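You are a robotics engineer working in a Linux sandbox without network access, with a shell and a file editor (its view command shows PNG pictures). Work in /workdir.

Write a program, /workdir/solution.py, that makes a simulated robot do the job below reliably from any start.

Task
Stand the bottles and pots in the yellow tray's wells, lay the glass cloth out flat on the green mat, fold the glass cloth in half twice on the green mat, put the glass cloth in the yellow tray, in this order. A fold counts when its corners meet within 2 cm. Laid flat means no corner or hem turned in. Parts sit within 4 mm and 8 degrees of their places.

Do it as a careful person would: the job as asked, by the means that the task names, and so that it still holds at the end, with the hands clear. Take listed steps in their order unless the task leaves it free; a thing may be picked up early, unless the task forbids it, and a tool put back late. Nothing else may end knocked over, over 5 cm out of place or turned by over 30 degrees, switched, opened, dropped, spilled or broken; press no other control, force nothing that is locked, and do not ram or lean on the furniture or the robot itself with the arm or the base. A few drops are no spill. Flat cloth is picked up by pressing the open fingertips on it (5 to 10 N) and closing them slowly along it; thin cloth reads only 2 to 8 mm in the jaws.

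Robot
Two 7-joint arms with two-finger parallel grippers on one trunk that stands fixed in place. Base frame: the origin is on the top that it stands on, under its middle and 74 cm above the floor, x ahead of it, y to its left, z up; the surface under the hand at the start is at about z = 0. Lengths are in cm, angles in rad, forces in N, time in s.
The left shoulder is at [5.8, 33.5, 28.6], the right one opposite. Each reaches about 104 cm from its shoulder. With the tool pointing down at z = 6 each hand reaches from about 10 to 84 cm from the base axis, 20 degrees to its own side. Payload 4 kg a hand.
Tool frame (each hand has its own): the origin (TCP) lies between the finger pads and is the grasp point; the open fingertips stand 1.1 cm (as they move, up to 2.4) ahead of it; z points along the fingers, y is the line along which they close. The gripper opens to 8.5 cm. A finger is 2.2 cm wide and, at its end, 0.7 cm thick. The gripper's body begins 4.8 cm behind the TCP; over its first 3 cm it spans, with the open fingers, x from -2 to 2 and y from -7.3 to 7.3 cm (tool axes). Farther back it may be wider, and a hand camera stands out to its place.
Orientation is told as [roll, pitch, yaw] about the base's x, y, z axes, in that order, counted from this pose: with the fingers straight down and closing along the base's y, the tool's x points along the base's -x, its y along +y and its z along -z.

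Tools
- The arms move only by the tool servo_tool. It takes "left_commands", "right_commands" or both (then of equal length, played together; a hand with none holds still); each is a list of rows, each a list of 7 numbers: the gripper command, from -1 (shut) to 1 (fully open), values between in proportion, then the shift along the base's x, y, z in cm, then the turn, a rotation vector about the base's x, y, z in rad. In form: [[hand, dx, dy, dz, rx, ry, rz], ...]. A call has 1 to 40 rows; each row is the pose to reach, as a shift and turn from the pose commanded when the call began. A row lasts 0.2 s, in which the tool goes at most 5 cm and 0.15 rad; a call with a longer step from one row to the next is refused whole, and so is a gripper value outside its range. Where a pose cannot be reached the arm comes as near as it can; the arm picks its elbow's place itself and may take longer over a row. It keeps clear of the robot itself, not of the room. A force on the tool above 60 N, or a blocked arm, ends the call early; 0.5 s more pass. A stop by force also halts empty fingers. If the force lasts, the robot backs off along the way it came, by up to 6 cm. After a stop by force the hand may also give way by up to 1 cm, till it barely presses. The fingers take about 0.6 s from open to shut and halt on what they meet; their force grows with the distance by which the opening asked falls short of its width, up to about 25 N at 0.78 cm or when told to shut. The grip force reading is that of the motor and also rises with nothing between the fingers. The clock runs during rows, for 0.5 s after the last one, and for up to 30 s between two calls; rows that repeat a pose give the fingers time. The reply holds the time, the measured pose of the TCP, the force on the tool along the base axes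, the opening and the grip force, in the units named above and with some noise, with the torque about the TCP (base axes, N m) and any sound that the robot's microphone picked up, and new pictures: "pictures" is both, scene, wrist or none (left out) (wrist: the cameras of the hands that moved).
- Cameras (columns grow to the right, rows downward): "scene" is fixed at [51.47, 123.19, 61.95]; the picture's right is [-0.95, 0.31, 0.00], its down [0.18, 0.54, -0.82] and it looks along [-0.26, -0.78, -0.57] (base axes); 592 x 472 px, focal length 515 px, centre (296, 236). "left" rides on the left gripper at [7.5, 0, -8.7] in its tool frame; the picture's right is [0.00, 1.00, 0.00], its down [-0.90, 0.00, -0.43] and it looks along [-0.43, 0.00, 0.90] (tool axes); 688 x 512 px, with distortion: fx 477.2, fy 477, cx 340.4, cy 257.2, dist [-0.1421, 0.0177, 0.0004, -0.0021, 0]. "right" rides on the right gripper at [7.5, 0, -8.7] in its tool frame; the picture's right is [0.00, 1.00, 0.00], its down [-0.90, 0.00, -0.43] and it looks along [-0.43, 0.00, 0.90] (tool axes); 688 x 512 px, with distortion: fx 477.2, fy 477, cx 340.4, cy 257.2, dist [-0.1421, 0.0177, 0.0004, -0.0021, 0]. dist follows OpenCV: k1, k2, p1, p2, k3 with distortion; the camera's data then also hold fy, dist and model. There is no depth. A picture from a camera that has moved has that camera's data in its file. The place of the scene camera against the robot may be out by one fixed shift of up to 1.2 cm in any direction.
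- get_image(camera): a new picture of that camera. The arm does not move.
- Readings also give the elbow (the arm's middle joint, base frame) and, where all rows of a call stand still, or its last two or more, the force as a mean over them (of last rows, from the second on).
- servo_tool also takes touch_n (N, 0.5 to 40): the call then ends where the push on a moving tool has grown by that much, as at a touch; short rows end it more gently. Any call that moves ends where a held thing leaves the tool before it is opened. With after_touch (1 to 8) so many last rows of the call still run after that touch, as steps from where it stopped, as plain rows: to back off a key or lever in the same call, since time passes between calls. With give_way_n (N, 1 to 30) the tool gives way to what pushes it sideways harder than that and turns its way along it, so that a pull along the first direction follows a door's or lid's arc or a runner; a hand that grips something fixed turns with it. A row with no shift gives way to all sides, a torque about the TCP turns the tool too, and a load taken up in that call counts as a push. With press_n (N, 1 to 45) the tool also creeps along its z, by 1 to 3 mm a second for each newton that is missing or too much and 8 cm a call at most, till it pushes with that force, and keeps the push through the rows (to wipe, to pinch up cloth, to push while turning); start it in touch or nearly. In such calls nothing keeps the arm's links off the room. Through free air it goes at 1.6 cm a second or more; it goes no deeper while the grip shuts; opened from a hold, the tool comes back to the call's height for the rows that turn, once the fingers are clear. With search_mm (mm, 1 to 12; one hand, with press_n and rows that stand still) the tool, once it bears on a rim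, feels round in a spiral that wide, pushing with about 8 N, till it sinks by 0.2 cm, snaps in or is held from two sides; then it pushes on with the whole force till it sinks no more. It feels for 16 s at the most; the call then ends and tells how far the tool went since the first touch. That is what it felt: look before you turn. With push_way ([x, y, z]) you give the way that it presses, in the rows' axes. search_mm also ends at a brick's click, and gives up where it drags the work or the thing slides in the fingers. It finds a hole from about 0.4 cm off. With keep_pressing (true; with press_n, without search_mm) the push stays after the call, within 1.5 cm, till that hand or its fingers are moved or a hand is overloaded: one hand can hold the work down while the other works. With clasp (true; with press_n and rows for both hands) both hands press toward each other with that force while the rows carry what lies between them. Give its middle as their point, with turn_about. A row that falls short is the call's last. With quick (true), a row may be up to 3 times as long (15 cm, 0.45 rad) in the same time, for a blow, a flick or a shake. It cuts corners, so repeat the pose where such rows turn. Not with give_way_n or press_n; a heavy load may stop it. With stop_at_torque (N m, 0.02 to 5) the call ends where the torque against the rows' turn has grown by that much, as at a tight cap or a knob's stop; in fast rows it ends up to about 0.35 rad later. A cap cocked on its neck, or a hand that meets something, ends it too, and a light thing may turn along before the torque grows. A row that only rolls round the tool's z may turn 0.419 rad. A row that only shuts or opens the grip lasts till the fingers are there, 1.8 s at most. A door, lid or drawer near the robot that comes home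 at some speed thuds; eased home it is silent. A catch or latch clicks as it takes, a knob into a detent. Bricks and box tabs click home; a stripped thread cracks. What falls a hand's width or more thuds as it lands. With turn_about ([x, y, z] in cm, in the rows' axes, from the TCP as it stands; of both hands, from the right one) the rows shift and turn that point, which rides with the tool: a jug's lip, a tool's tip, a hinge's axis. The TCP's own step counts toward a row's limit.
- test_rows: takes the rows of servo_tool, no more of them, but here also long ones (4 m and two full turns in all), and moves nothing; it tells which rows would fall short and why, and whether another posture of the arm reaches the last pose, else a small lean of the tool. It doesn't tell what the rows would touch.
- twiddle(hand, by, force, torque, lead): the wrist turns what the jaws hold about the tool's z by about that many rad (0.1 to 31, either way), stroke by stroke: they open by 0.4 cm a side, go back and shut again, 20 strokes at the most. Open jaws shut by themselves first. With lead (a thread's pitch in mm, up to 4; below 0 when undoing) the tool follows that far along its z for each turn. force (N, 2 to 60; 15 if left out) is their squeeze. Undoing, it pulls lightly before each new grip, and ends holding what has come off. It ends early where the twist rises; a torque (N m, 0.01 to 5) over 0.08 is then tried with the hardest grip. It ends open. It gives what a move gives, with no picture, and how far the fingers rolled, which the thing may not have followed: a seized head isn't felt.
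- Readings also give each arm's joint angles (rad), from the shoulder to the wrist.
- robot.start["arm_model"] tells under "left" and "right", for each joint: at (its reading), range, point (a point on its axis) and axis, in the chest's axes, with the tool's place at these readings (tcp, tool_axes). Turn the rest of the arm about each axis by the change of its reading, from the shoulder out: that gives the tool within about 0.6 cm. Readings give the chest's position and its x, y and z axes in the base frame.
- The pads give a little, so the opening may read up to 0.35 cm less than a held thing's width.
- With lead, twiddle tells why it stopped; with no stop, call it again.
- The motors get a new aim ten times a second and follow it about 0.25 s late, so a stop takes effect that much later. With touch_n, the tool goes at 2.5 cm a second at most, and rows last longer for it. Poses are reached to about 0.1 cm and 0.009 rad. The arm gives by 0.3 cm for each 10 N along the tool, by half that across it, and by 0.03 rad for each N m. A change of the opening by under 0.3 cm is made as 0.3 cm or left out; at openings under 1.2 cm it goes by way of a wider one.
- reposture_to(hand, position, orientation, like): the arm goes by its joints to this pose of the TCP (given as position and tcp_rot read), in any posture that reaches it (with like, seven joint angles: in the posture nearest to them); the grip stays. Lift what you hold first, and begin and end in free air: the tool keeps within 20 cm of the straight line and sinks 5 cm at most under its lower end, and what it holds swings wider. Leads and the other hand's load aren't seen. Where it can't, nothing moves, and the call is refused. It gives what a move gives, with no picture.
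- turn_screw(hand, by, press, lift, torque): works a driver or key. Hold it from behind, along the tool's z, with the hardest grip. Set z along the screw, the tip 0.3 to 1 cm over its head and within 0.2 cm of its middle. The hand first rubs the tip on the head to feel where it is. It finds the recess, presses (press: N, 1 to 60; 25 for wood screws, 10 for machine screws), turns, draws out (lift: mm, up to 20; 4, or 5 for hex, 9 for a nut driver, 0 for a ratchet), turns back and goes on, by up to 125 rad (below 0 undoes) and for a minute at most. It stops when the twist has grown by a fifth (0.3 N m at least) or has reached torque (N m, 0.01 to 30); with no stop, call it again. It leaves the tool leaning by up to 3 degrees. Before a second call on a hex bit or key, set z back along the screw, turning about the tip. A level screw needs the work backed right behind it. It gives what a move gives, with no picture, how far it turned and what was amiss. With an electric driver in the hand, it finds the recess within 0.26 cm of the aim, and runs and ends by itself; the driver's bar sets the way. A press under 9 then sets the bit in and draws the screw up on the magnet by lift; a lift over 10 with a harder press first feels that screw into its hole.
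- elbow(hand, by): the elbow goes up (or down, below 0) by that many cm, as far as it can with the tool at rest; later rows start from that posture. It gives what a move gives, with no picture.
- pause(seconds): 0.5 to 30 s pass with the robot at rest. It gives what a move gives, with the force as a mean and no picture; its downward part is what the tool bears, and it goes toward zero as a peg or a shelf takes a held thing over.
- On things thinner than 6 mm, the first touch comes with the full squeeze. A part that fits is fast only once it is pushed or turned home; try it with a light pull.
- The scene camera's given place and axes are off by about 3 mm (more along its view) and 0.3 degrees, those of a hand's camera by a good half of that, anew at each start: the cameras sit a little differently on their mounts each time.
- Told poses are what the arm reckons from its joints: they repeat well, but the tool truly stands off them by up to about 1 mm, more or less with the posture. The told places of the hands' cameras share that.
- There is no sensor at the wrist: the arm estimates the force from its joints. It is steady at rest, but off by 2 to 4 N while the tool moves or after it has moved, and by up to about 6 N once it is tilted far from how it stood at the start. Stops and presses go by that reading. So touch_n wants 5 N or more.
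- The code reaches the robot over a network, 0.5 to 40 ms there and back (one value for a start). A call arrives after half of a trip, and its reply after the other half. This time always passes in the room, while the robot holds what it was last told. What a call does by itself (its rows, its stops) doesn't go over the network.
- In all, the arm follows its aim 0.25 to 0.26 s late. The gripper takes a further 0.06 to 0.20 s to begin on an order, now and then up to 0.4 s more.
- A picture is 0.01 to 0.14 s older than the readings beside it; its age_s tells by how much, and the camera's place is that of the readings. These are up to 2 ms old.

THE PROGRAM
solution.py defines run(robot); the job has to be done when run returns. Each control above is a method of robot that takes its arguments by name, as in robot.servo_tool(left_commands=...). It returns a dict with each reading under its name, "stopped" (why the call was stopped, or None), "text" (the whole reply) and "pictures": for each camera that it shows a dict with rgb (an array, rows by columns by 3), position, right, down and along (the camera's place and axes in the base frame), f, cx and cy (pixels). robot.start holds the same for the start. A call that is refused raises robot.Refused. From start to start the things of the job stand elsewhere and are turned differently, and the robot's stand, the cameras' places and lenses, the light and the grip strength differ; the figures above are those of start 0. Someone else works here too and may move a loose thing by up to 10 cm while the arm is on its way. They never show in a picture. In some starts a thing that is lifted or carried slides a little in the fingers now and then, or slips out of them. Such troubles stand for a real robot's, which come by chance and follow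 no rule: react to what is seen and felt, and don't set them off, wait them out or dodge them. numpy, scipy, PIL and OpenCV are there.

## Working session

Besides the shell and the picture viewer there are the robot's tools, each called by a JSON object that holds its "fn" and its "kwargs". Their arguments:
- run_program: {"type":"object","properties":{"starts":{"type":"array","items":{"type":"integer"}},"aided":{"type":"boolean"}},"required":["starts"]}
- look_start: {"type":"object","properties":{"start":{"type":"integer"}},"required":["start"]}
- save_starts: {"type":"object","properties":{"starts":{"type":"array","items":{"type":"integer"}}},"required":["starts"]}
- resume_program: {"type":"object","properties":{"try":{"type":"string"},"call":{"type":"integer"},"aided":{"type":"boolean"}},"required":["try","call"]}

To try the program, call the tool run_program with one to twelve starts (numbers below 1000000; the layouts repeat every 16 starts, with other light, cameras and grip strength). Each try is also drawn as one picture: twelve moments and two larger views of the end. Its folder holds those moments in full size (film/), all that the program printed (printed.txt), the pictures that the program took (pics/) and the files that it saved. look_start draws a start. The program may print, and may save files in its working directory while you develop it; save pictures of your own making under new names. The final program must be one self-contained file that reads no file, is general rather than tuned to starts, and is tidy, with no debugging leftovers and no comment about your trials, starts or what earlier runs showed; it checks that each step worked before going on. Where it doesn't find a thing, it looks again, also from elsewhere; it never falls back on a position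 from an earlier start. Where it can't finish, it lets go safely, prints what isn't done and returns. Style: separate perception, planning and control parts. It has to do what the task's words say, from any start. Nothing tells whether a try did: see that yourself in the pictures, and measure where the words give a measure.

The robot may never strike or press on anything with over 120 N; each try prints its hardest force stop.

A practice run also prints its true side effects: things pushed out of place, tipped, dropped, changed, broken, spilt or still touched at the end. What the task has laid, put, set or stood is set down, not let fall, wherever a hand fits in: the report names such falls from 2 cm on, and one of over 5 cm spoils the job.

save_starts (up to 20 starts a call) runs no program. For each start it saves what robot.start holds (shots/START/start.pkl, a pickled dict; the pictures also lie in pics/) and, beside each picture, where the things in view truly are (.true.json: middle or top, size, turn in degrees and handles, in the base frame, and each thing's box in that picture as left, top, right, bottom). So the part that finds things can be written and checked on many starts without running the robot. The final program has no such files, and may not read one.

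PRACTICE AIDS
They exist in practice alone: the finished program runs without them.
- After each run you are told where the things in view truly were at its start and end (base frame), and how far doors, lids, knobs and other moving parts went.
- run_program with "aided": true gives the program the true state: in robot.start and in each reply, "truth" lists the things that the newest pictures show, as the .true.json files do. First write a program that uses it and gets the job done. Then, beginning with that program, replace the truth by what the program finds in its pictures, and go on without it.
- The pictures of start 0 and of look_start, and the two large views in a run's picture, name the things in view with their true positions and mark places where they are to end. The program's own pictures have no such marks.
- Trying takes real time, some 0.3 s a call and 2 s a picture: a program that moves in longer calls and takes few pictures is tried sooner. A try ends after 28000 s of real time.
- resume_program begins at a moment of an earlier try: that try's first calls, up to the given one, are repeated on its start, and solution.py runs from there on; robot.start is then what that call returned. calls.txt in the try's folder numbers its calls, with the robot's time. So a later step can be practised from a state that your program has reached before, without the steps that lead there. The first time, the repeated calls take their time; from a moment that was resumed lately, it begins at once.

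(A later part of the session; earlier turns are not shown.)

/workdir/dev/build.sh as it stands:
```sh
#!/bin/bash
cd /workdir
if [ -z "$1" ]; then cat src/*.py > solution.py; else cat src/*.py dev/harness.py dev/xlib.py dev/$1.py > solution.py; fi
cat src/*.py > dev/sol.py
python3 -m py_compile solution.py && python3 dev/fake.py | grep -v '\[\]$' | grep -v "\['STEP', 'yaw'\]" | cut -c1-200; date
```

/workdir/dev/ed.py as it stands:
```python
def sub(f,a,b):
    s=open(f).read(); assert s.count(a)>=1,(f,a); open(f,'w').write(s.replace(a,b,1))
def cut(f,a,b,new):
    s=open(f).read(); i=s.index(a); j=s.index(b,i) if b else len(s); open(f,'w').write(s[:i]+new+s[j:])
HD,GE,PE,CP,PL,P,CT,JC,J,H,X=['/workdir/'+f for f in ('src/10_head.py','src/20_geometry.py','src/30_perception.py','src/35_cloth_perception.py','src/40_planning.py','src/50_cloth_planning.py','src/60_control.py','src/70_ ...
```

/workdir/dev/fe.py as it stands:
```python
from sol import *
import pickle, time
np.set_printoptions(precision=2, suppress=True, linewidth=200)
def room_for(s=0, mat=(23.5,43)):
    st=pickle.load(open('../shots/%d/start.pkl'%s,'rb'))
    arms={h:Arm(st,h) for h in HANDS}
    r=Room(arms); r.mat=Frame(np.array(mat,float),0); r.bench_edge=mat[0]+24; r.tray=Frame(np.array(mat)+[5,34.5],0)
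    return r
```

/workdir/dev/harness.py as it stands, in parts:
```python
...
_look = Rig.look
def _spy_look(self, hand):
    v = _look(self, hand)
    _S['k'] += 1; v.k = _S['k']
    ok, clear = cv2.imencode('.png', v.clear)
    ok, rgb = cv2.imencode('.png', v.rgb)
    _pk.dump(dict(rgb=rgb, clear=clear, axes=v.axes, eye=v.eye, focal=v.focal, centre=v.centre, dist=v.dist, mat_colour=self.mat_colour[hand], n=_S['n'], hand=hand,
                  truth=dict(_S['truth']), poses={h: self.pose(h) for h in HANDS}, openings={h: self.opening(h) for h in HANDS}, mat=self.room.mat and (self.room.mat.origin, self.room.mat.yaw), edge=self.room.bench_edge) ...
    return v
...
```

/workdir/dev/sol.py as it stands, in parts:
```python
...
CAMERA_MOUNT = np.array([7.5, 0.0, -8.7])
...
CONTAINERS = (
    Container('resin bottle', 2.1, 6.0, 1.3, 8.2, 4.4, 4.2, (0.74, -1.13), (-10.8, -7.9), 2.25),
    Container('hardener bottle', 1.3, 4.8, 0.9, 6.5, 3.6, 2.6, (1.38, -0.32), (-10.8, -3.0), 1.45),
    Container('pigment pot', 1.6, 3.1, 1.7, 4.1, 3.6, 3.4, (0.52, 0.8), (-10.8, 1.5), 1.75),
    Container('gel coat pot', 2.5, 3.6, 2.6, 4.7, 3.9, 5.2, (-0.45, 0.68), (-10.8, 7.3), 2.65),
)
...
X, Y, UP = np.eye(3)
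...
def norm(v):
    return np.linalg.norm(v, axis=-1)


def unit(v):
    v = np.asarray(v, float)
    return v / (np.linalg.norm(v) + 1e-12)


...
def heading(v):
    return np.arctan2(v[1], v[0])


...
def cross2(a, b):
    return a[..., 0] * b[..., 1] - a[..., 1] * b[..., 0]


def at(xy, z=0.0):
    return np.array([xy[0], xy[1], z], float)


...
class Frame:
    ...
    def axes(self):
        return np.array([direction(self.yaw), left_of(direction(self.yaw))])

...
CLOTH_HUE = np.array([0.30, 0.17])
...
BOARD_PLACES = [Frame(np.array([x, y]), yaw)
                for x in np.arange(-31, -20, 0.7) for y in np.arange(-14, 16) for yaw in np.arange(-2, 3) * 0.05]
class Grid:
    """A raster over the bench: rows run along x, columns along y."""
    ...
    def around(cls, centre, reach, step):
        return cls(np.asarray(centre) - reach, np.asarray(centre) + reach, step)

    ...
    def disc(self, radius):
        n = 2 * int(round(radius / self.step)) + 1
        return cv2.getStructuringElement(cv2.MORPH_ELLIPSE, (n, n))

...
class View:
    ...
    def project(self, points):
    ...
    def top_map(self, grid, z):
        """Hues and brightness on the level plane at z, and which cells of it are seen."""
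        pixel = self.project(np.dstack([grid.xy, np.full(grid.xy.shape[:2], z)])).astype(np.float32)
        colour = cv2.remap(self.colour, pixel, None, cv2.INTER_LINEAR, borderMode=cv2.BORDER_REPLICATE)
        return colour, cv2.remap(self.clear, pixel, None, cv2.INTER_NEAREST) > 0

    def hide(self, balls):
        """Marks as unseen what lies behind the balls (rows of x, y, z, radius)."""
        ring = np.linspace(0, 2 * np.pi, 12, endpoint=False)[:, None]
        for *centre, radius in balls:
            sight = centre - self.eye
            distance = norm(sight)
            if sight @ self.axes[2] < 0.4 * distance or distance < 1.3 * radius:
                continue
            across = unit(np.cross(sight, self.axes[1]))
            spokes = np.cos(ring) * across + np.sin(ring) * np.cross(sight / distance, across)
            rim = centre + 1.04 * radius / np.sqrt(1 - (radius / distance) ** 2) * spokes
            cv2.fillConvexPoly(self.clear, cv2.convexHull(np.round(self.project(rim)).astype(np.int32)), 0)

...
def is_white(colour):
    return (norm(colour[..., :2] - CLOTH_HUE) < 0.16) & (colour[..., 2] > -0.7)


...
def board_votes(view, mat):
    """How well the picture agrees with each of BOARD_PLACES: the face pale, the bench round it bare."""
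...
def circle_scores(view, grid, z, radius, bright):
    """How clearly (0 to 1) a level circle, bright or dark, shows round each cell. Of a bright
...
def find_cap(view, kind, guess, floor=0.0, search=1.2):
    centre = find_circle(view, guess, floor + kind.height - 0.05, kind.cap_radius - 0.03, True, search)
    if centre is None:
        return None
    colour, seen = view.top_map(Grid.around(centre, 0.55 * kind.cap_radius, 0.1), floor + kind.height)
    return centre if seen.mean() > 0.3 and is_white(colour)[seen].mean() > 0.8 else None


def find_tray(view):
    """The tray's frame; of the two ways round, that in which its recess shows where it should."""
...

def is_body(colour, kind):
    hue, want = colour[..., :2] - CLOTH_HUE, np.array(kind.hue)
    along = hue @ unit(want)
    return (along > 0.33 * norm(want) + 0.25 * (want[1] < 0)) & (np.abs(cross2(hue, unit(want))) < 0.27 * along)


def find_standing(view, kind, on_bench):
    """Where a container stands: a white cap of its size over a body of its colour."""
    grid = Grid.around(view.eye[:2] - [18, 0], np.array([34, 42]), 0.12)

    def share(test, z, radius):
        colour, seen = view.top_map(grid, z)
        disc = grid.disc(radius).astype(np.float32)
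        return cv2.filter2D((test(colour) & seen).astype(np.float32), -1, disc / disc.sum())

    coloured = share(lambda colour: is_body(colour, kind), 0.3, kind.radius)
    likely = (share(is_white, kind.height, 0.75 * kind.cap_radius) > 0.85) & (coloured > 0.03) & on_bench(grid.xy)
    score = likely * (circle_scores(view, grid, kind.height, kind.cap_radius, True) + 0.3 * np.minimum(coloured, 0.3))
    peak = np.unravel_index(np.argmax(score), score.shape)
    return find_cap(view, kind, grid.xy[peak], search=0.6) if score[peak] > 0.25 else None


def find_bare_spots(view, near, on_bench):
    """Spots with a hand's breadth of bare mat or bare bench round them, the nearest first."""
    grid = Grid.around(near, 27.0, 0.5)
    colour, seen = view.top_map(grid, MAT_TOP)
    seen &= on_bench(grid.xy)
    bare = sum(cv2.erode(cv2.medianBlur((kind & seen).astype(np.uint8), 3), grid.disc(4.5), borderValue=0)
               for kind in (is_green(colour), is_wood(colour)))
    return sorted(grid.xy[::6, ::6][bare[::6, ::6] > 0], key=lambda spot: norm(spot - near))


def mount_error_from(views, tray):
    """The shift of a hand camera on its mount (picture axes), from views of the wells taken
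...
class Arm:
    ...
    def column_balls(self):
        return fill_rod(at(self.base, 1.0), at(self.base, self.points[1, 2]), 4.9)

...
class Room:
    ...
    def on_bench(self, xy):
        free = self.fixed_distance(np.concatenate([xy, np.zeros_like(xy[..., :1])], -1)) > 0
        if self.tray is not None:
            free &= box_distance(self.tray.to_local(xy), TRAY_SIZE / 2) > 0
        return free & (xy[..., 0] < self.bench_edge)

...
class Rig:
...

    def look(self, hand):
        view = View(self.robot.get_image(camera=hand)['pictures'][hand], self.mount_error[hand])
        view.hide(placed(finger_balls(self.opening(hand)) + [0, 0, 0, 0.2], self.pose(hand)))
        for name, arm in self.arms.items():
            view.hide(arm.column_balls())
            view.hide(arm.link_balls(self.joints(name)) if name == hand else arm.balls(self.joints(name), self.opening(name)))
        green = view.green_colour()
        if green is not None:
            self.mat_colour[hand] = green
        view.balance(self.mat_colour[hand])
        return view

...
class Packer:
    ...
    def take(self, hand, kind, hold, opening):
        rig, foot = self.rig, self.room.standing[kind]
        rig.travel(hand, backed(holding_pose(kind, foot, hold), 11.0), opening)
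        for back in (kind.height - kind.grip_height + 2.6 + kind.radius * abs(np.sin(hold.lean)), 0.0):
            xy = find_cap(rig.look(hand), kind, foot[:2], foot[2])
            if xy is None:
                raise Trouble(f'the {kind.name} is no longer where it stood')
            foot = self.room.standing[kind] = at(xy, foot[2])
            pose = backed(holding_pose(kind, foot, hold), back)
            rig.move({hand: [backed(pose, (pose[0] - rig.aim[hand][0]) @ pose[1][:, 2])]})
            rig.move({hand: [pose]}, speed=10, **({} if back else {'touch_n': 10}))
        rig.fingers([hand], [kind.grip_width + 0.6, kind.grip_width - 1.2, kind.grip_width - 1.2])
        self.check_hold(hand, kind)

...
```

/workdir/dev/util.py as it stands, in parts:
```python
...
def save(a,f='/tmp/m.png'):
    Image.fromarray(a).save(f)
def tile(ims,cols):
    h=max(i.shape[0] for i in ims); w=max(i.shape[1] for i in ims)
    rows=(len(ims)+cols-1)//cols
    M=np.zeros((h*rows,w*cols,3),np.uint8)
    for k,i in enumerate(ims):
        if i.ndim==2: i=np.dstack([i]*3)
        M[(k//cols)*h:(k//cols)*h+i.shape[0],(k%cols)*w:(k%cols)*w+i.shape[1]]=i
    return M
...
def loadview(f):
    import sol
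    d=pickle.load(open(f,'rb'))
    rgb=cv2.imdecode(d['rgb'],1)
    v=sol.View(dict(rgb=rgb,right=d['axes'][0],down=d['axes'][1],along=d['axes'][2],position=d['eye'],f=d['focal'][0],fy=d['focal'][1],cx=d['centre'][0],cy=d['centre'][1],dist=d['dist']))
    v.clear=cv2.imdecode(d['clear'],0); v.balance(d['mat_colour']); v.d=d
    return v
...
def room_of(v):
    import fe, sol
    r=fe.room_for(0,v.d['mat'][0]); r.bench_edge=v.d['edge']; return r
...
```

```bash
cd /workdir/dev; sed -n 1,39p ../runs/014_start3/log.txt | cut -c1-210; python3 - <<'EOF'
from util import *
from fe import *
import glob,pickle
R='/workdir/runs/014_start3/'
ims=[]
for f in sorted(glob.glob(R+'v*.pkl')):
    d=pickle.load(open(f,'rb'))
    if d['n']<=138 and (d['n']>105 or 20<d['n']<52):
        v=loadview(f); t=v.d['truth'].get('gel coat pot' if d['n']>100 else 'resin bottle'); c=v.project(np.array(t['centre'])).astype(int)
        if 0<c[0]<688 and 0<c[1]<512:
            im=cv2.resize(np.pad(v.rgb,((200,200),(200,200),(0,0)))[c[1]+140:c[1]+260,c[0]+120:c[0]+280],None,fx=1.5,fy=1.5); cv2.putText(im,'%s n%d'%(f[-8:-4],d['n']),(3,13),0,0.45,(255,0,0),1); ims.append(im)
save(tile(ims,5))
EOF
```

```text
[  5 13/19] find_mat () -> F([23.86 42.95] -0.002) 
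[  7 17/29] find_tray () -> F([28.83 77.57] 0.000) 
[ 16 35/59] mount_error_from (F([28.83 77.57] 0.000)) -> ([0.01 0.2  0.18], F([28.61 77.66] 0.002)) 
[ 19 42/70] find_tray () -> None 
[ 19 42/77] plan_holds (left, resin bottle, [ 8.25 17.41  0.  ], [17.83 69.73  0.4 ]) -> ((1.83, -0.45), (4.45, -0.45), 7.20) 
[ 25 53/91] take TROUBLE the resin bottle is no longer where it stood
[ 25 53/91] TROUBLE the resin bottle is no longer where it stood
[ 29 58/98] find_tray () -> None 
[ 29 58/101] plan_holds (left, resin bottle, [-1.44 19.32  0.  ], [17.83 69.73  0.4 ]) -> ((0.79, -0.45), (4.45, -0.45), 7.20) 
[ 37 74/126] take TROUBLE the resin bottle is no longer where it stood
[ 37 74/126] TROUBLE the resin bottle is no longer where it stood
[ 43 86/144] find_tray () -> None 
[ 43 86/147] plan_holds (left, resin bottle, [-1.44 19.3   0.  ], [17.83 69.73  0.4 ]) -> ((0.79, -0.45), (4.45, -0.45), 7.20) 
[ 51 101/165] take TROUBLE the resin bottle is no longer where it stood
[ 51 101/165] TROUBLE the resin bottle is no longer where it stood
[ 57 112/177] find_tray () -> None 
[ 57 112/180] plan_holds (left, resin bottle, [-1.45 19.31  0.  ], [17.83 69.73  0.4 ]) -> ((0.79, -0.45), (4.45, -0.45), 7.20) 
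[ 68 134/207] take (left, resin bottle, (0.79, -0.45), 7.20) -> None (4.14, array([-1.86, 19.11,  5.58]), [([-1.4, 19.4, 4.1], 0)])
[ 69 136/213] REFUSED reposture_to it found no way there; nothing moved
[ 69 136/213] TROUBLE the left arm found no way (it found no way there; nothing moved)
[ 75 150/231] find_tray () -> F([28.54 77.63] 0.002) 
[ 75 150/235] plan_holds (left, hardener bottle, [ 8.46 80.32  0.  ], [17.75 74.61  0.4 ]) -> ((4.71, 0.00), (4.45, 0.00), 5.60) 
[ 85 168/253] take (left, hardener bottle, (4.71, 0.00), 5.60) -> None (2.59, array([ 8.45, 80.11,  4.62]), [([8.4, 80.3, 3.3], 0)])
[ 93 177/268] insert (hardener bottle, (4.45, 0.00)) -> True (3.85, array([17.79, 74.54, 12.93]), [([17.8, 74.7, 3.7], 0)])
[ 97 186/278] find_tray () -> None 
[ 97 186/281] plan_holds (left, pigment pot, [7.12 8.75 0.  ], [17.74 79.11  0.4 ]) -> ((3.14, -0.25), (4.45, -0.25), 6.40) 
[106 199/298] take (left, pigment pot, (3.14, -0.25), 6.40) -> None (3.37, array([7.4 , 8.87, 4.79]), [([7.2, 8.9, 2.1], 0)])
[112 215/326]   . servo_tool stopped in row 6 (left hand): the force on the tool changed by as much as was asked; the comman  [17.89, 79.5, 6.83] [39.98, -25.02, 27.99]
[116 236/373] insert (pigment pot, (4.45, -0.25)) -> True (4.59, array([17.87, 79.18, 10.32]), [([17.8, 79.3, 2.5], 0)])
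[121 245/386] find_tray () -> None 
[123 252/397] find_tray () -> None 
[125 259/409] find_tray () -> None 
[127 265/421] find_tray () -> None 
[130 274/436] find_tray () -> F([28.7  77.15] -0.053) 
[132 282/448] find_tray () -> None 
[134 289/461] find_tray () -> F([28.76 77.18] -0.053) 
[136 295/471] find_tray () -> F([28.68 77.27] -0.051) 
[138 301/480] find_tray () -> F([28.75 77.27] -0.053) 
[138 301/482] TROUBLE the gel coat pot is not to be seen
```

View /tmp/m.png

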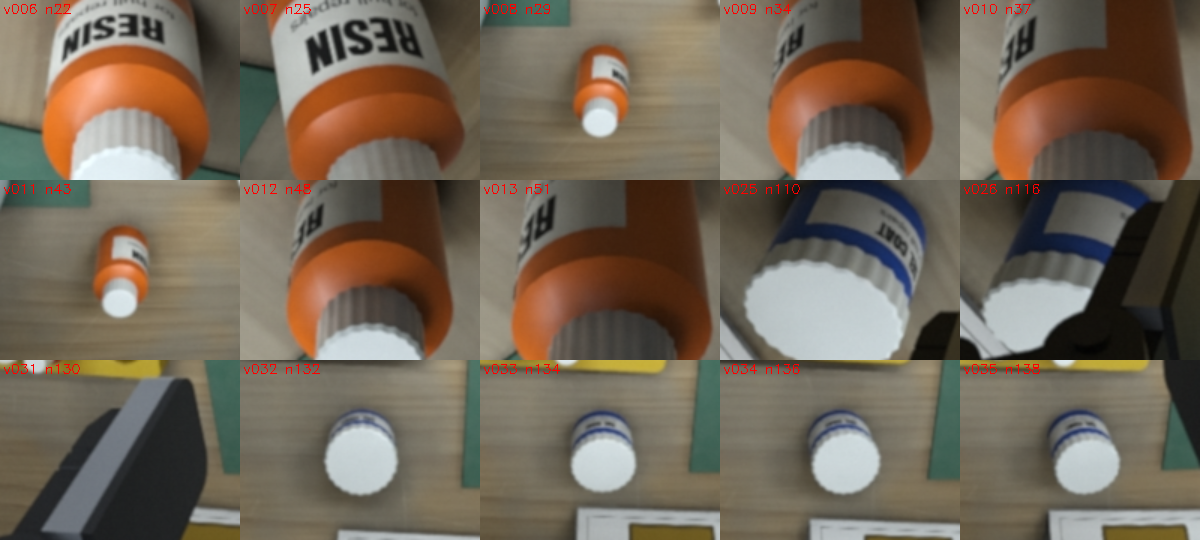

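```bash
cd /workdir/dev; cat ev_stand.py util.py | head -80; python3 - <<'EOF'
from util import *
from fe import *
R='/workdir/runs/014_start3/'
kind=CONTAINERS[3]
for k in (32,33,34,35):
    v=loadview(R+'v%03d.pkl'%k); t=np.array(v.d['truth']['gel coat pot']['centre'])
    grid=Grid.around(t[:2],6,0.12)
    def share(test,z,radius):
        colour,seen=v.top_map(grid,z); disc=grid.disc(radius).astype(np.float32)
        return cv2.filter2D((test(colour)&seen).astype(np.float32),-1,disc/disc.sum())
    col=share(lambda c:is_body(c,kind),0.3,kind.radius); w=share(is_white,kind.height,0.75*kind.cap_radius); cs=circle_scores(v,grid,kind.height,kind.cap_radius,True)
    p=np.unravel_index(np.argmax(cs),cs.shape); print(k,grid.xy[p],t,cs[p],w[p],col[p],find_cap(v,kind,grid.xy[p],search=0.6))
kind=CONTAINERS[0]; ims=[]
for k in (6,7,9,10,13):
    v=loadview(R+'v%03d.pkl'%k); t=np.array(v.d['truth']['resin bottle']['centre'])
    grid=Grid.around(t[:2],3,0.03); cs=circle_scores(v,grid,kind.height-.05,kind.cap_radius-.03,True); p=np.unravel_index(np.argmax(cs),cs.shape)
    print(k,t,grid.xy[p],cs[p],find_cap(v,kind,t[:2]))
    ims.append(cv2.resize((v.rgb*(0.5+0.5*v.clear[...,None])).astype(np.uint8),None,fx=.5,fy=.5))
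save(tile(ims,3))
EOF
```

```text
from util import *
from fe import *
import sys, sol
pat=sys.argv[1]
rec=[]
for run in sorted(glob.glob('../runs/'+pat)):
    fs=sorted(glob.glob(run+'/v*.pkl')); seen=set()
    for f in fs:
        v=loadview(f)
        if v.eye[2]<38 or v.d['mat'] is None: continue
        key=(tuple(np.round(v.eye/3)),str([v.d['truth'].get(k.name,{}).get('centre') for k in CONTAINERS]))
        if key in seen: continue
        seen.add(key)
        mat=Frame(*v.d['mat']); onb=lambda xy:(xy[...,0]<mat.origin[0]+24)
        out=[]
        for k in CONTAINERS:
            t=v.d['truth'].get(k.name)
            r=find_standing(v,k,onb)
            if t is None: out.append('?'+str(r)); continue
            c=np.array(t['centre']); px=v.project(np.array([c+[0,0,k.height/2],c-[0,0,k.height/2]]))
            vis=all(10<p[0]<678 and 10<p[1]<502 and v.clear[int(p[1]),int(p[0])] for p in px)
            if r is None: out.append('MISS' if vis else '-')
            else:
                e=r-c[:2]; out.append(('BAD' if norm(e)>0.7 else '')+'%.2f,%.2f'%tuple(e))
        tr=find_tray(v); tt=v.d['truth'].get('yellow tray')
        print(run[-10:],f[-8:-4],v.eye.round(),out, 'tray', None if tr is None else (tr.origin-tt['centre'][:2], round(tr.yaw,3)))
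import json, glob, os, pickle
import numpy as np
from PIL import Image
def loadpic(f):
    d=json.load(open(f[:-4]+'.json')); d['rgb']=np.array(Image.open(f).convert('RGB')); return d
def save(a,f='/tmp/m.png'):
    Image.fromarray(a).save(f)
def tile(ims,cols):
    h=max(i.shape[0] for i in ims); w=max(i.shape[1] for i in ims)
    rows=(len(ims)+cols-1)//cols
    M=np.zeros((h*rows,w*cols,3),np.uint8)
    for k,i in enumerate(ims):
        if i.ndim==2: i=np.dstack([i]*3)
        M[(k//cols)*h:(k//cols)*h+i.shape[0],(k%cols)*w:(k%cols)*w+i.shape[1]]=i
    return M
import cv2
def loadview(f):
    import sol
    d=pickle.load(open(f,'rb'))
    rgb=cv2.imdecode(d['rgb'],1)
    v=sol.View(dict(rgb=rgb,right=d['axes'][0],down=d['axes'][1],along=d['axes'][2],position=d['eye'],f=d['focal'][0],fy=d['focal'][1],cx=d['centre'][0],cy=d['centre'][1],dist=d['dist']))
    v.clear=cv2.imdecode(d['clear'],0); v.balance(d['mat_colour']); v.d=d
    return v
def rgbmap(v,grid,z):
    px=v.project(np.dstack([grid.xy,np.full(grid.xy.shape[:2],z)])).astype(np.float32)
    a=cv2.remap(v.rgb,px,None,cv2.INTER_LINEAR); m=cv2.remap(v.clear,px,None,cv2.INTER_NEAREST)
    a[m==0]=a[m==0]//2+np.array([40,0,40],np.uint8)
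    return a
def masked(v):
    a=v.rgb.copy(); cs=cv2.findContours(1-v.clear,cv2.RETR_LIST,cv2.CHAIN_APPROX_NONE)[0]; cv2.drawContours(a,cs,-1,(255,0,255),1); return a
def room_of(v):
    import fe, sol
    r=fe.room_for(0,v.d['mat'][0]); r.bench_edge=v.d['edge']; return r
def draw_cloth(v,c,low=(5,-20),high=(52,68),step=0.2,z=0.4,text='',truth=True):
    import sol
    g=sol.Grid(low,high,step); im=np.ascontiguousarray(rgbmap(v,g,z))
    P=lambda xy:tuple(int(round(a)) for a in g.to_pixel(xy))
    if c is not None:
        for p,s in zip(c.points[::2],c.sure[::2]): cv2.circle(im,P(p),0,(255,0,255) if s else (0,0,0),-1)
        for t in c.tips: cv2.circle(im,P(t.xy),5,(255,0,0) if t.square else (0,0,255),2 if t.square else 1)
        text+=' A%.0f'%c.area
    t=v.d['truth'].get('glass cloth') if truth else None
    if t:
        for i,q in enumerate(t['own_corners']):
            xy=v.lift(np.array(q[:2]),q[2],z); cv2.drawMarker(im,P(xy),(0,110,255),cv2.MARKER_CROSS,8,1); cv2.putText(im,'%d'%i,(P(xy)[0]+4,P(xy)[1]-3),0,0.4,(0,60,255),1)
        text+=' %s'%t.get('lies_open')
    cv2.putText(im,text,(3,13),0,0.45,(255,255,0),1)
    return im
32 [ 6.62 71.9 ] [ 6.5 71.9  2.4] 0.66872495 0.99999994 0.0 [ 6.57 71.93]
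33 [ 6.74 71.9 ] [ 6.5 71.9  2.4] 0.60593647 0.99999994 0.0 [ 6.62 71.86]
34 [ 6.74 71.9 ] [ 6.5 71.9  2.4] 0.63017035 0.99999994 0.0 [ 6.62 71.92]
35 [ 6.62 71.9 ] [ 6.5 71.9  2.4] 0.59961855 0.99999994 0.0 [ 6.6 71.9]
6 [ 8.4 17.4  4.1] [ 8.25 17.52] 0.77019817 [ 8.26 17.52]
7 [ 2.4 18.6  4.1] [ 2.4  18.66] 0.41940212 None
9 [-1.3 19.3  4.1] [-1.45 19.45] 0.770882 [-1.44 19.46]
10 [-1.3 19.3  4.1] [-1.39 19.54] 0.35360342 None
13 [-1.3 19.3  4.1] [-1.39 19.54] 0.3505957 None
```

View /tmp/m.png

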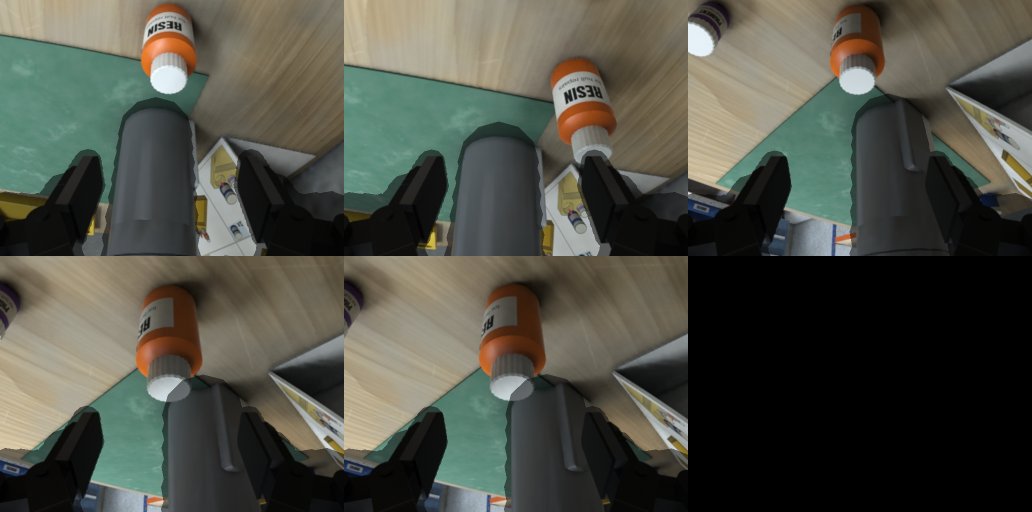

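```bash
cd /workdir/dev; python3 - <<'EOF'
from util import *
from fe import *
R='/workdir/runs/014_start3/'
kind=CONTAINERS[3]
for k in (32,33,35):
    v=loadview(R+'v%03d.pkl'%k); t=np.array(v.d['truth']['gel coat pot']['centre'])
    d=unit(v.eye[:2]-t[:2]); print(k,v.eye)
    for z in np.arange(-0.3,4.2,0.4):
        p=v.project(at(t[:2]+2.5*d,z)).round().astype(int); h=v.colour[p[1],p[0],:2]-CLOTH_HUE; w=unit(kind.hue)
        print('  %.1f'%z,v.rgb[p[1],p[0]],h,'along %.2f cross %.2f'%(h@w,cross2(h,w)),is_body(v.colour[p[1],p[0]],kind),end=';' if k!=33 else '\n')
    print()
EOF
```

```text
32 [25.58 71.09 51.89]
  -0.3 [83 83 90] [0.09 0.03] along -0.02 cross 0.09 False;  0.1 [67 71 90] [0.04 0.15] along 0.10 cross 0.12 False;  0.5 [ 74  80 103] [0.02 0.16] along 0.12 cross 0.11 False;  0.9 [105 111 128] [0.03 0.09] along 0.05 cross 0.08 False;  1.3 [127 131 139] [0.05 0.02] along -0.01 cross 0.05 False;  1.7 [125 128 131] [ 0.06 -0.01] along -0.04 cross 0.04 False;  2.1 [117 122 127] [0.05 0.  ] along -0.02 cross 0.04 False;  2.5 [ 93 104 129] [-0.01  0.14] along 0.12 cross 0.07 False;  2.9 [ 96 107 135] [-0.01  0.15] along 0.13 cross 0.07 False;  3.3 [138 148 168] [0.02 0.08] along 0.06 cross 0.06 False;  3.7 [171 179 187] [0.03 0.01] along -0.01 cross 0.03 False;  4.1 [186 195 198] [ 0.04 -0.03] along -0.04 cross 0.02 False;
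33 [40.66 75.03 51.94]
  -0.3 [95 92 89] [ 0.11 -0.07] along -0.12 cross 0.05 False
  0.1 [53 60 86] [-0.02  0.26] along 0.23 cross 0.13 False
  0.5 [39 50 85] [-0.08  0.37] along 0.35 cross 0.13 False
  0.9 [100 106 125] [0.02 0.11] along 0.08 cross 0.08 False
  1.3 [132 134 135] [ 0.06 -0.04] along -0.07 cross 0.03 False
  1.7 [101 104 101] [ 0.06 -0.07] along -0.09 cross 0.01 False
  2.1 [86 88 86] [ 0.06 -0.06] along -0.08 cross 0.02 False
  2.5 [119 125 139] [0.03 0.07] along 0.04 cross 0.07 False
  2.9 [ 47  62 107] [-0.11  0.38] along 0.37 cross 0.12 False
  3.3 [109 121 148] [-0.01  0.15] along 0.13 cross 0.07 False
  3.7 [166 172 173] [ 0.04 -0.03] along -0.05 cross 0.02 False
  4.1 [167 174 172] [ 0.05 -0.05] along -0.07 cross 0.01 False

35 [41.91 85.   51.94]
  -0.3 [91 90 90] [ 0.09 -0.04] along -0.08 cross 0.05 False;  0.1 [64 68 85] [0.02 0.16] along 0.12 cross 0.11 False;  0.5 [33 44 78] [-0.11  0.4 ] along 0.39 cross 0.13 False;  0.9 [111 114 127] [0.04 0.07] along 0.03 cross 0.07 False;  1.3 [112 113 113] [ 0.07 -0.04] along -0.07 cross 0.03 False;  1.7 [113 115 113] [ 0.07 -0.06] along -0.09 cross 0.02 False;  2.1 [60 61 60] [ 0.07 -0.06] along -0.09 cross 0.02 False;  2.5 [107 111 119] [0.04 0.04] along 0.01 cross 0.06 False;  2.9 [ 48  60 100] [-0.1   0.36] along 0.36 cross 0.12 False;  3.3 [ 81  92 122] [-0.04  0.21] along 0.19 cross 0.09 False;  3.7 [144 149 154] [ 0.05 -0.01] along -0.03 cross 0.03 False;  4.1 [150 154 154] [ 0.05 -0.05] along -0.07 cross 0.02 False;
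```

```bash
cd /workdir/dev; python3 - <<'EOF'
from ed import *
sub(PE,"(along > 0.33 * norm(want) + 0.25 * (want[1] < 0)) & (np.abs(cross2(hue, unit(want))) < 0.27 * along)","(along > 0.27 * norm(want) + 0.33 * (want[1] < 0)) & (np.abs(cross2(hue, unit(want))) < 0.09 + 0.22 * along)")
sub(PE,"(coloured > 0.03)","(coloured > 0.02)")
sub(PE,'''    def hide(self, balls):
        """Marks as unseen what lies behind the balls (rows of x, y, z, radius)."""''','''    def hide(self, balls, depth=np.inf):
        """Marks as unseen what lies behind those balls (rows of x, y, z, radius) that are nearer than depth."""''')
sub(PE,"distance < 1.3 * radius:","not 1.3 * radius < distance < depth + radius:")
sub(CT,"def look(self, hand):\n","def look(self, hand, target=None):\n        \"\"\"A picture in which the robot is masked, but for the parts that lie beyond the target.\"\"\"\n")
sub(CT,"view.hide(arm.column_balls())","view.hide(arm.column_balls(), np.inf if target is None else norm(target - view.eye))")
sub(JC,"find_cap(rig.look(hand), kind, foot[:2], foot[2])","find_cap(rig.look(hand, foot + kind.height * UP), kind, foot[:2], foot[2])")
sub(H,"def _spy_look(self, hand):\n    v = _look(self, hand)","def _spy_look(self, hand, target=None):\n    v = _look(self, hand, target)")
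EOF
./build.sh x3; python3 ev_stand.py '014_start*' > /tmp/ev.txt; wc -l /tmp/ev.txt; grep -c . /tmp/ev.txt; grep "BAD\|MISS" /tmp/ev.txt | cut -c1-150
```

```text
unused: ['begin', 'scene']
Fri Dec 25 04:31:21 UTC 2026
99 /tmp/ev.txt
99
014_start0 v026 [25. 71. 52.] ['-0.13,-0.05', '-0.07,0.00', 'MISS', '0.09,-0.00'] tray None
014_start1 v002 [41. 69. 52.] ['-', 'BAD0.58,-0.77', '-', 'BAD0.59,-0.73'] tray (array([ 0.43, -0.53]), np.float64(0.01))
014_start1 v005 [36.  3. 52.] ['-0.25,-0.54', '-', '-0.25,-0.57', 'BAD28.33,-67.21'] tray None
014_start1 v009 [56. 45. 52.] ['MISS', '-', 'MISS', '-'] tray (array([-0.25, -0.84]), np.float64(-0.012))
014_start1 v011 [44. 37. 52.] ['0.06,-0.62', 'MISS', 'BAD0.19,-1.09', '-'] tray None
014_start1 v026 [25. 65. 52.] ['0.13,-0.19', '0.09,-0.19', 'MISS', '0.28,-0.42'] tray None
014_start3 v017 [33. 81. 52.] ['BAD-16.08,52.06', '0.06,0.02', '-', 'MISS'] tray (array([0.04, 0.13]), np.float64(0.002))
014_start3 v022 [35.  9. 52.] ['MISS', '-', '-0.08,-0.05', '-'] tray None
014_start3 v027 [35.  9. 52.] ['MISS', '-', '-', '-'] tray None
014_start3 v028 [31. 17. 52.] ['MISS', '-', '-', '-'] tray None
014_start3 v029 [25.  1. 52.] ['MISS', '-', '-', '-'] tray None
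014_start3 v030 [48. -2. 52.] ['MISS', '-', '-', '-'] tray None
014_start3 v031 [44. 43. 52.] ['BAD15.27,60.73', '-0.19,0.19', '-0.15,0.22', '-'] tray (array([0.1 , 0.05]), np.float64(-0.053))
014_start3 v032 [26. 71. 52.] ['BAD13.78,62.97', '-0.06,0.10', 'MISS', 'MISS'] tray None
014_start3 v033 [41. 75. 52.] ['BAD14.90,63.00', '-0.18,-0.04', '-0.12,0.01', '0.12,-0.04'] tray (array([0.16, 0.08]), np.float64(-0.053))
014_start3 v034 [33. 81. 52.] ['BAD14.26,63.40', '-0.08,-0.06', 'MISS', 'MISS'] tray (array([0.08, 0.17]), np.float64(-0.051))
014_start3 v035 [42. 85. 52.] ['BAD14.97,63.68', '-0.21,-0.11', '-0.16,-0.05', '0.10,-0.00'] tray (array([0.15, 0.17]), np.float64(-0.053))
014_start3 v040 [43. 43. 52.] ['BAD15.24,60.74', '-0.21,0.22', '-0.17,0.25', '-'] tray (array([0.1 , 0.06]), np.float64(-0.053))
014_start3 v046 [32. 17. 52.] ['MISS', '-', '-', '-'] tray None
014_start3 v060 [40. 75. 52.] ['BAD14.88,63.03', '-0.18,-0.00', '-0.12,0.06', '0.13,-0.00'] tray (array([0.14, 0.11]), np.float64(-0.053))
014_start3 v063 [42.  4. 58.] ['MISS', '-', '-', '-'] tray None
014_start3 v066 [41. 22. 58.] ['MISS', '-', '-', '-'] tray None
014_start3 v072 [41. 37. 58.] ['BAD14.86,60.67', '-0.18,0.19', 'MISS', '-'] tray (array([0.09, 0.05]), np.float64(-0.051))
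014_start3 v075 [41. 27. 58.] ['MISS', '-', '-', 'MISS'] tray None
014_start3 v084 [41. 16. 58.] ['MISS', '-', '-', '-'] tray None
014_start4 v020 [33. 81. 52.] ['-0.01,-0.13', '0.02,-0.12', 'MISS', '0.24,0.11'] tray (array([ 0.21, -0.02]), np.float64(-0.106))
014_start4 v048 [42. 38. 58.] ['0.06,0.40', 'MISS', '0.14,0.41', '-'] tray None
014_start5 v002 [40. 70. 52.] ['BAD-27.77,33.92', '-0.19,0.10', '-', '-0.07,-0.00'] tray (array([-0.31,  0.04]), np.float64(-0.003))
014_start5 v023 [33. 76. 52.] ['-0.18,0.02', '-0.28,0.07', 'MISS', '0.02,0.09'] tray (array([-0.1 ,  0.13]), np.float64(-0.007))
014_start5 v031 [41. 33. 58.] ['-0.15,0.36', '-0.25,0.36', 'MISS', '-'] tray None
014_start6 v005 [35.  9. 52.] ['-0.03,-0.05', '-', 'MISS', '-'] tray None
014_start6 v015 [35.  9. 52.] ['-', '-', 'MISS', '-'] tray None
014_start6 v017 [25.  1. 52.] ['-', '-', 'MISS', '-'] tray None
014_start6 v023 [25. 71. 52.] ['-0.30,-0.02', '-0.23,0.05', 'MISS', '-0.07,-0.07'] tray None
014_start8 v020 [33. 71. 52.] ['-0.08,-0.26', '-0.09,-0.20', 'MISS', '0.01,-0.06'] tray (array([ 0.12, -0.01]), np.float64(0.017))
014_start9 v005 [36.  9. 52.] ['0.09,0.04', '-', 'MISS', '-'] tray None
014_start9 v015 [36.  9. 52.] ['-', '-', 'MISS', '-'] tray None
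014_start9 v016 [32. 17. 52.] ['-', '-', 'MISS', '-'] tray None
014_start9 v017 [26.  1. 52.] ['-', '-', 'MISS', '-'] tray None
014_start9 v023 [33. 81. 52.] ['-0.04,-0.16', '-0.05,-0.10', 'MISS', '0.12,0.05'] tray (array([0.1 , 0.11]), np.float64(-0.002))
014_start9 v026 [33. 81. 52.] ['-0.05,-0.16', '-0.05,-0.14', 'MISS', '-0.00,-0.00'] tray (array([0.1 , 0.11]), np.float64(-0.002))
```

```bash
cd /workdir/dev; python3 - <<'EOF'
from ed import *
cut(PE,"def is_body(","def find_bare_spots",'''def is_body(colour, kind):
    hue, want = colour[..., :2] - CLOTH_HUE, np.array(kind.hue)
    along = hue @ unit(want)
    return (along > 0.2 * norm(want) + 0.42 * (want[1] < 0)) & (np.abs(cross2(hue, unit(want))) < 0.08 + 0.22 * along)


def body_share(view, kind, xy):
    """How much of the side that a container at xy turns to the camera has that container's colour."""
    angles, heights = np.meshgrid(heading(view.eye[:2] - xy) + np.linspace(-1, 1, 15), np.linspace(0.3, kind.shoulder, 24))
    side = np.dstack([xy[0] + kind.radius * np.cos(angles), xy[1] + kind.radius * np.sin(angles), heights])
    colour = cv2.remap(view.colour, view.project(side).astype(np.float32), None, cv2.INTER_LINEAR)
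    return is_body(colour, kind).mean()


def find_standing(view, kind, on_bench):
    """Where a container stands: a white cap of its size over a body of its colour."""
    grid = Grid.around(view.eye[:2] - [18, 0], np.array([34, 42]), 0.12)
    colour, seen = view.top_map(grid, kind.height)
    disc = grid.disc(0.75 * kind.cap_radius).astype(np.float32)
    white = cv2.filter2D((is_white(colour) & seen).astype(np.float32), -1, disc / disc.sum())
    score = circle_scores(view, grid, kind.height, kind.cap_radius, True) * ((white > 0.85) & on_bench(grid.xy))
    for _ in range(6):
        peak = np.unravel_index(np.argmax(score), score.shape)
        if score[peak] < 0.25:
            break
        xy = find_cap(view, kind, grid.xy[peak], search=0.6)
        if xy is not None and body_share(view, kind, xy) > (0.1 if kind.hue[1] < 0 else 0.03):
            return xy
        score[norm(grid.xy - grid.xy[peak]) < 2 * kind.cap_radius] = 0
    return None


''')
f='ev_stand.py'
sub(f,"onb=lambda xy:(xy[...,0]<mat.origin[0]+24)","rm=room_of(v); rm.board_votes[[i for i, p in enumerate(BOARD_PLACES) if abs(p.origin[0] + 26.1) < .3 and p.origin[1] == 2 and p.yaw == 0][0]] = 1; onb=rm.on_bench")
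sub(f,"if r is None: out.append('MISS' if vis else '-')","vis=vis and onb(c[:2]) and (t.get('tilt') or 0)<10\n            if r is None: out.append('MISS(%.2f,%s)'%(body_share(v,k,c[:2]),find_cap(v,k,c[:2]) is not None) if vis else '-')")
sub(f,"+'%.2f,%.2f'%tuple(e))","+'%.1f,%.1f(%.2f)'%(*e,body_share(v,k,r)))")
sub(f,"        tr=find_tray(v); tt=v.d['truth'].get('yellow tray')\n","")
sub(f,", 'tray', None if tr is None else (tr.origin-tt['centre'][:2], round(tr.yaw,3)))",")")
EOF
./build.sh x3; (python3 ev_stand.py '014_start*' > /tmp/ev.txt & python3 ev_stand.py '01[0-3]_start*' > /tmp/ev2.txt; wait); cat /tmp/ev.txt /tmp/ev2.txt | wc -l; cat /tmp/ev.txt /tmp/ev2.txt | grep "BAD\|MISS" | cut -c1-150; cat /tmp/ev.txt /tmp/ev2.txt | grep -o "([0-9.]*)" | sort | uniq -c | head -8
```

```text
unused: ['begin', 'scene']
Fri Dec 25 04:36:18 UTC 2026
114
014_start1 v002 [41. 69. 52.] ['-', 'BAD0.6,-0.8(0.96)', '-', 'BAD0.6,-0.7(0.67)']
014_start1 v005 [36.  3. 52.] ['-0.2,-0.5(0.71)', '-', '-0.2,-0.6(0.85)', 'BAD28.3,-67.2(0.11)']
014_start1 v009 [56. 45. 52.] ['-', '-', 'MISS(0.47,False)', '-']
014_start1 v011 [44. 37. 52.] ['0.1,-0.6(0.64)', 'MISS(0.60,False)', 'BAD0.2,-1.1(0.88)', '-']
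014_start3 v032 [26. 71. 52.] ['-', '-', '-', 'MISS(0.01,True)']
014_start3 v075 [41. 27. 58.] ['-', '-', '-', 'MISS(0.47,False)']
014_start6 v017 [25.  1. 52.] ['-', '-', 'MISS(0.00,True)', '-']
014_start9 v017 [26.  1. 52.] ['-', '-', 'MISS(0.01,True)', '-']
      1 (0.04)
      2 (0.05)
      2 (0.06)
      1 (0.07)
      1 (0.10)
      2 (0.11)
      1 (0.19)
      1 (0.20)
```

```bash
cd /workdir/dev; cat > ev_mount.py <<'EOF'
from util import *
from fe import *
import sys
for run in sorted(glob.glob('../runs/'+sys.argv[1])):
    obs=[]
    for f in sorted(glob.glob(run+'/v*.pkl'))[:45]:
        v=loadview(f)
        if v.d['hand']!='left' or v.d['openings']['left']<5.5 and v.eye[2]<35: continue
        p,ax=v.d['poses']['left']
        for k in CONTAINERS:
            t=v.d['truth'].get(k.name)
            if not t or (t.get('tilt') or 0)>1: continue
            c=np.array(t['centre']); top=c+[0,0,k.height/2-0.05]; px=v.project(top)
            if not(20<px[0]<668 and 20<px[1]<490): continue
            r=find_cap(v,k,c[:2],c[2]-k.height/2,1.5)
            if r is None: continue
            ray=v.axes@(at(r,top[2])-v.eye); nominal=p+ax@CAMERA_MOUNT
            obs.append((v,nominal,ray/ray[2],top))
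    def mis(x):
        out=[]
        for v,eye,ray,top in obs:
            c=Rotation.from_rotvec(x[3:]).apply(v.axes@(top-eye)-x[:3]); out.append(c[:2]-ray[:2]*c[2])
        return np.r_[np.concatenate(out),0.2*x[:3]]
    fit=least_squares(mis,np.zeros(6),loss='soft_l1',f_scale=0.08)
    print(run[-10:],len(obs),fit.x[:3],np.degrees(fit.x[3:]),'res %.2f before %.2f'%(np.median(np.abs(fit.fun)),np.median(np.abs(mis(np.zeros(6))))), 'told',ax.T@(v.eye-p))
EOF
python3 ev_mount.py '014_start*'; grep -h mount_error ../runs/014_start*/log.txt | cut -c1-130
```

```text
014_start0 36 [-0.08  0.05  0.03] [ 0.14 -0.09  0.09] res 0.03 before 0.07 told [ 7.35  0.03 -8.69]
014_start1 36 [0.08 0.13 0.1 ] [ 0.35  0.75 -0.18] res 0.05 before 0.28 told [-1.57 21.52 30.31]
014_start3 55 [-0.06  0.07  0.2 ] [ 0.26  0.04 -0.02] res 0.03 before 0.12 told [ 7.15 -0.08 -8.63]
014_start4 29 [-0.03  0.01  0.12] [ 0.15 -0.1   0.4 ] res 0.03 before 0.08 told [ 6.93  6.44 30.83]
014_start5 41 [ 0.09  0.18 -0.53] [-0.03 -0.03  0.09] res 0.03 before 0.15 told [10.52 15.59 32.11]
014_start6 28 [-0.12  0.24 -0.46] [ 0.04  0.14 -0.17] res 0.02 before 0.22 told [ -1.49 -24.    30.  ]
014_start8 26 [-0.05 -0.   -0.34] [ 0.04 -0.09  0.13] res 0.04 before 0.06 told [ 7.7   0.09 -9.06]
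014_start9 36 [ 0.01  0.09 -0.07] [-0.04  0.12  0.11] res 0.02 before 0.06 told [ 7.61 -0.1  -8.8 ]
[ 16 34/47] mount_error_from (F([28.75 77.49] -0.000)) -> ([-0.04  0.06  0.07], F([28.51 77.46] -0.002)) 
[ 16 36/60] mount_error_from (F([28.93 71.97] 0.010)) -> ([-0.13  0.22 -0.06], F([28.57 72.62] 0.012)) 
[ 16 35/59] mount_error_from (F([28.83 77.57] 0.000)) -> ([0.01 0.2  0.18], F([28.61 77.66] 0.002)) 
[ 16 34/59] mount_error_from (F([28.81 77.53] -0.003)) -> ([0.05 0.08 0.04], F([28.71 77.45] -0.007)) 
[ 17 37/63] mount_error_from (F([28.19 72.54] -0.003)) -> ([ 0.1   0.13 -0.45], F([28.45 72.53] -0.005)) 
[ 17 35/46] mount_error_from (F([28.64 77.3 ] 0.004)) -> ([-0.23  0.23 -0.31], F([28.4  77.55] 0.001)) 
[ 17 38/68] mount_error_from (F([28.53 67.44] -0.002)) -> ([ 0.01  0.02 -0.38], F([28.66 67.3 ] -0.008)) 
[ 16 35/62] mount_error_from (F([28.69 77.44] -0.000)) -> ([-0.07  0.06 -0.12], F([28.69 77.55] -0.004)) 
```

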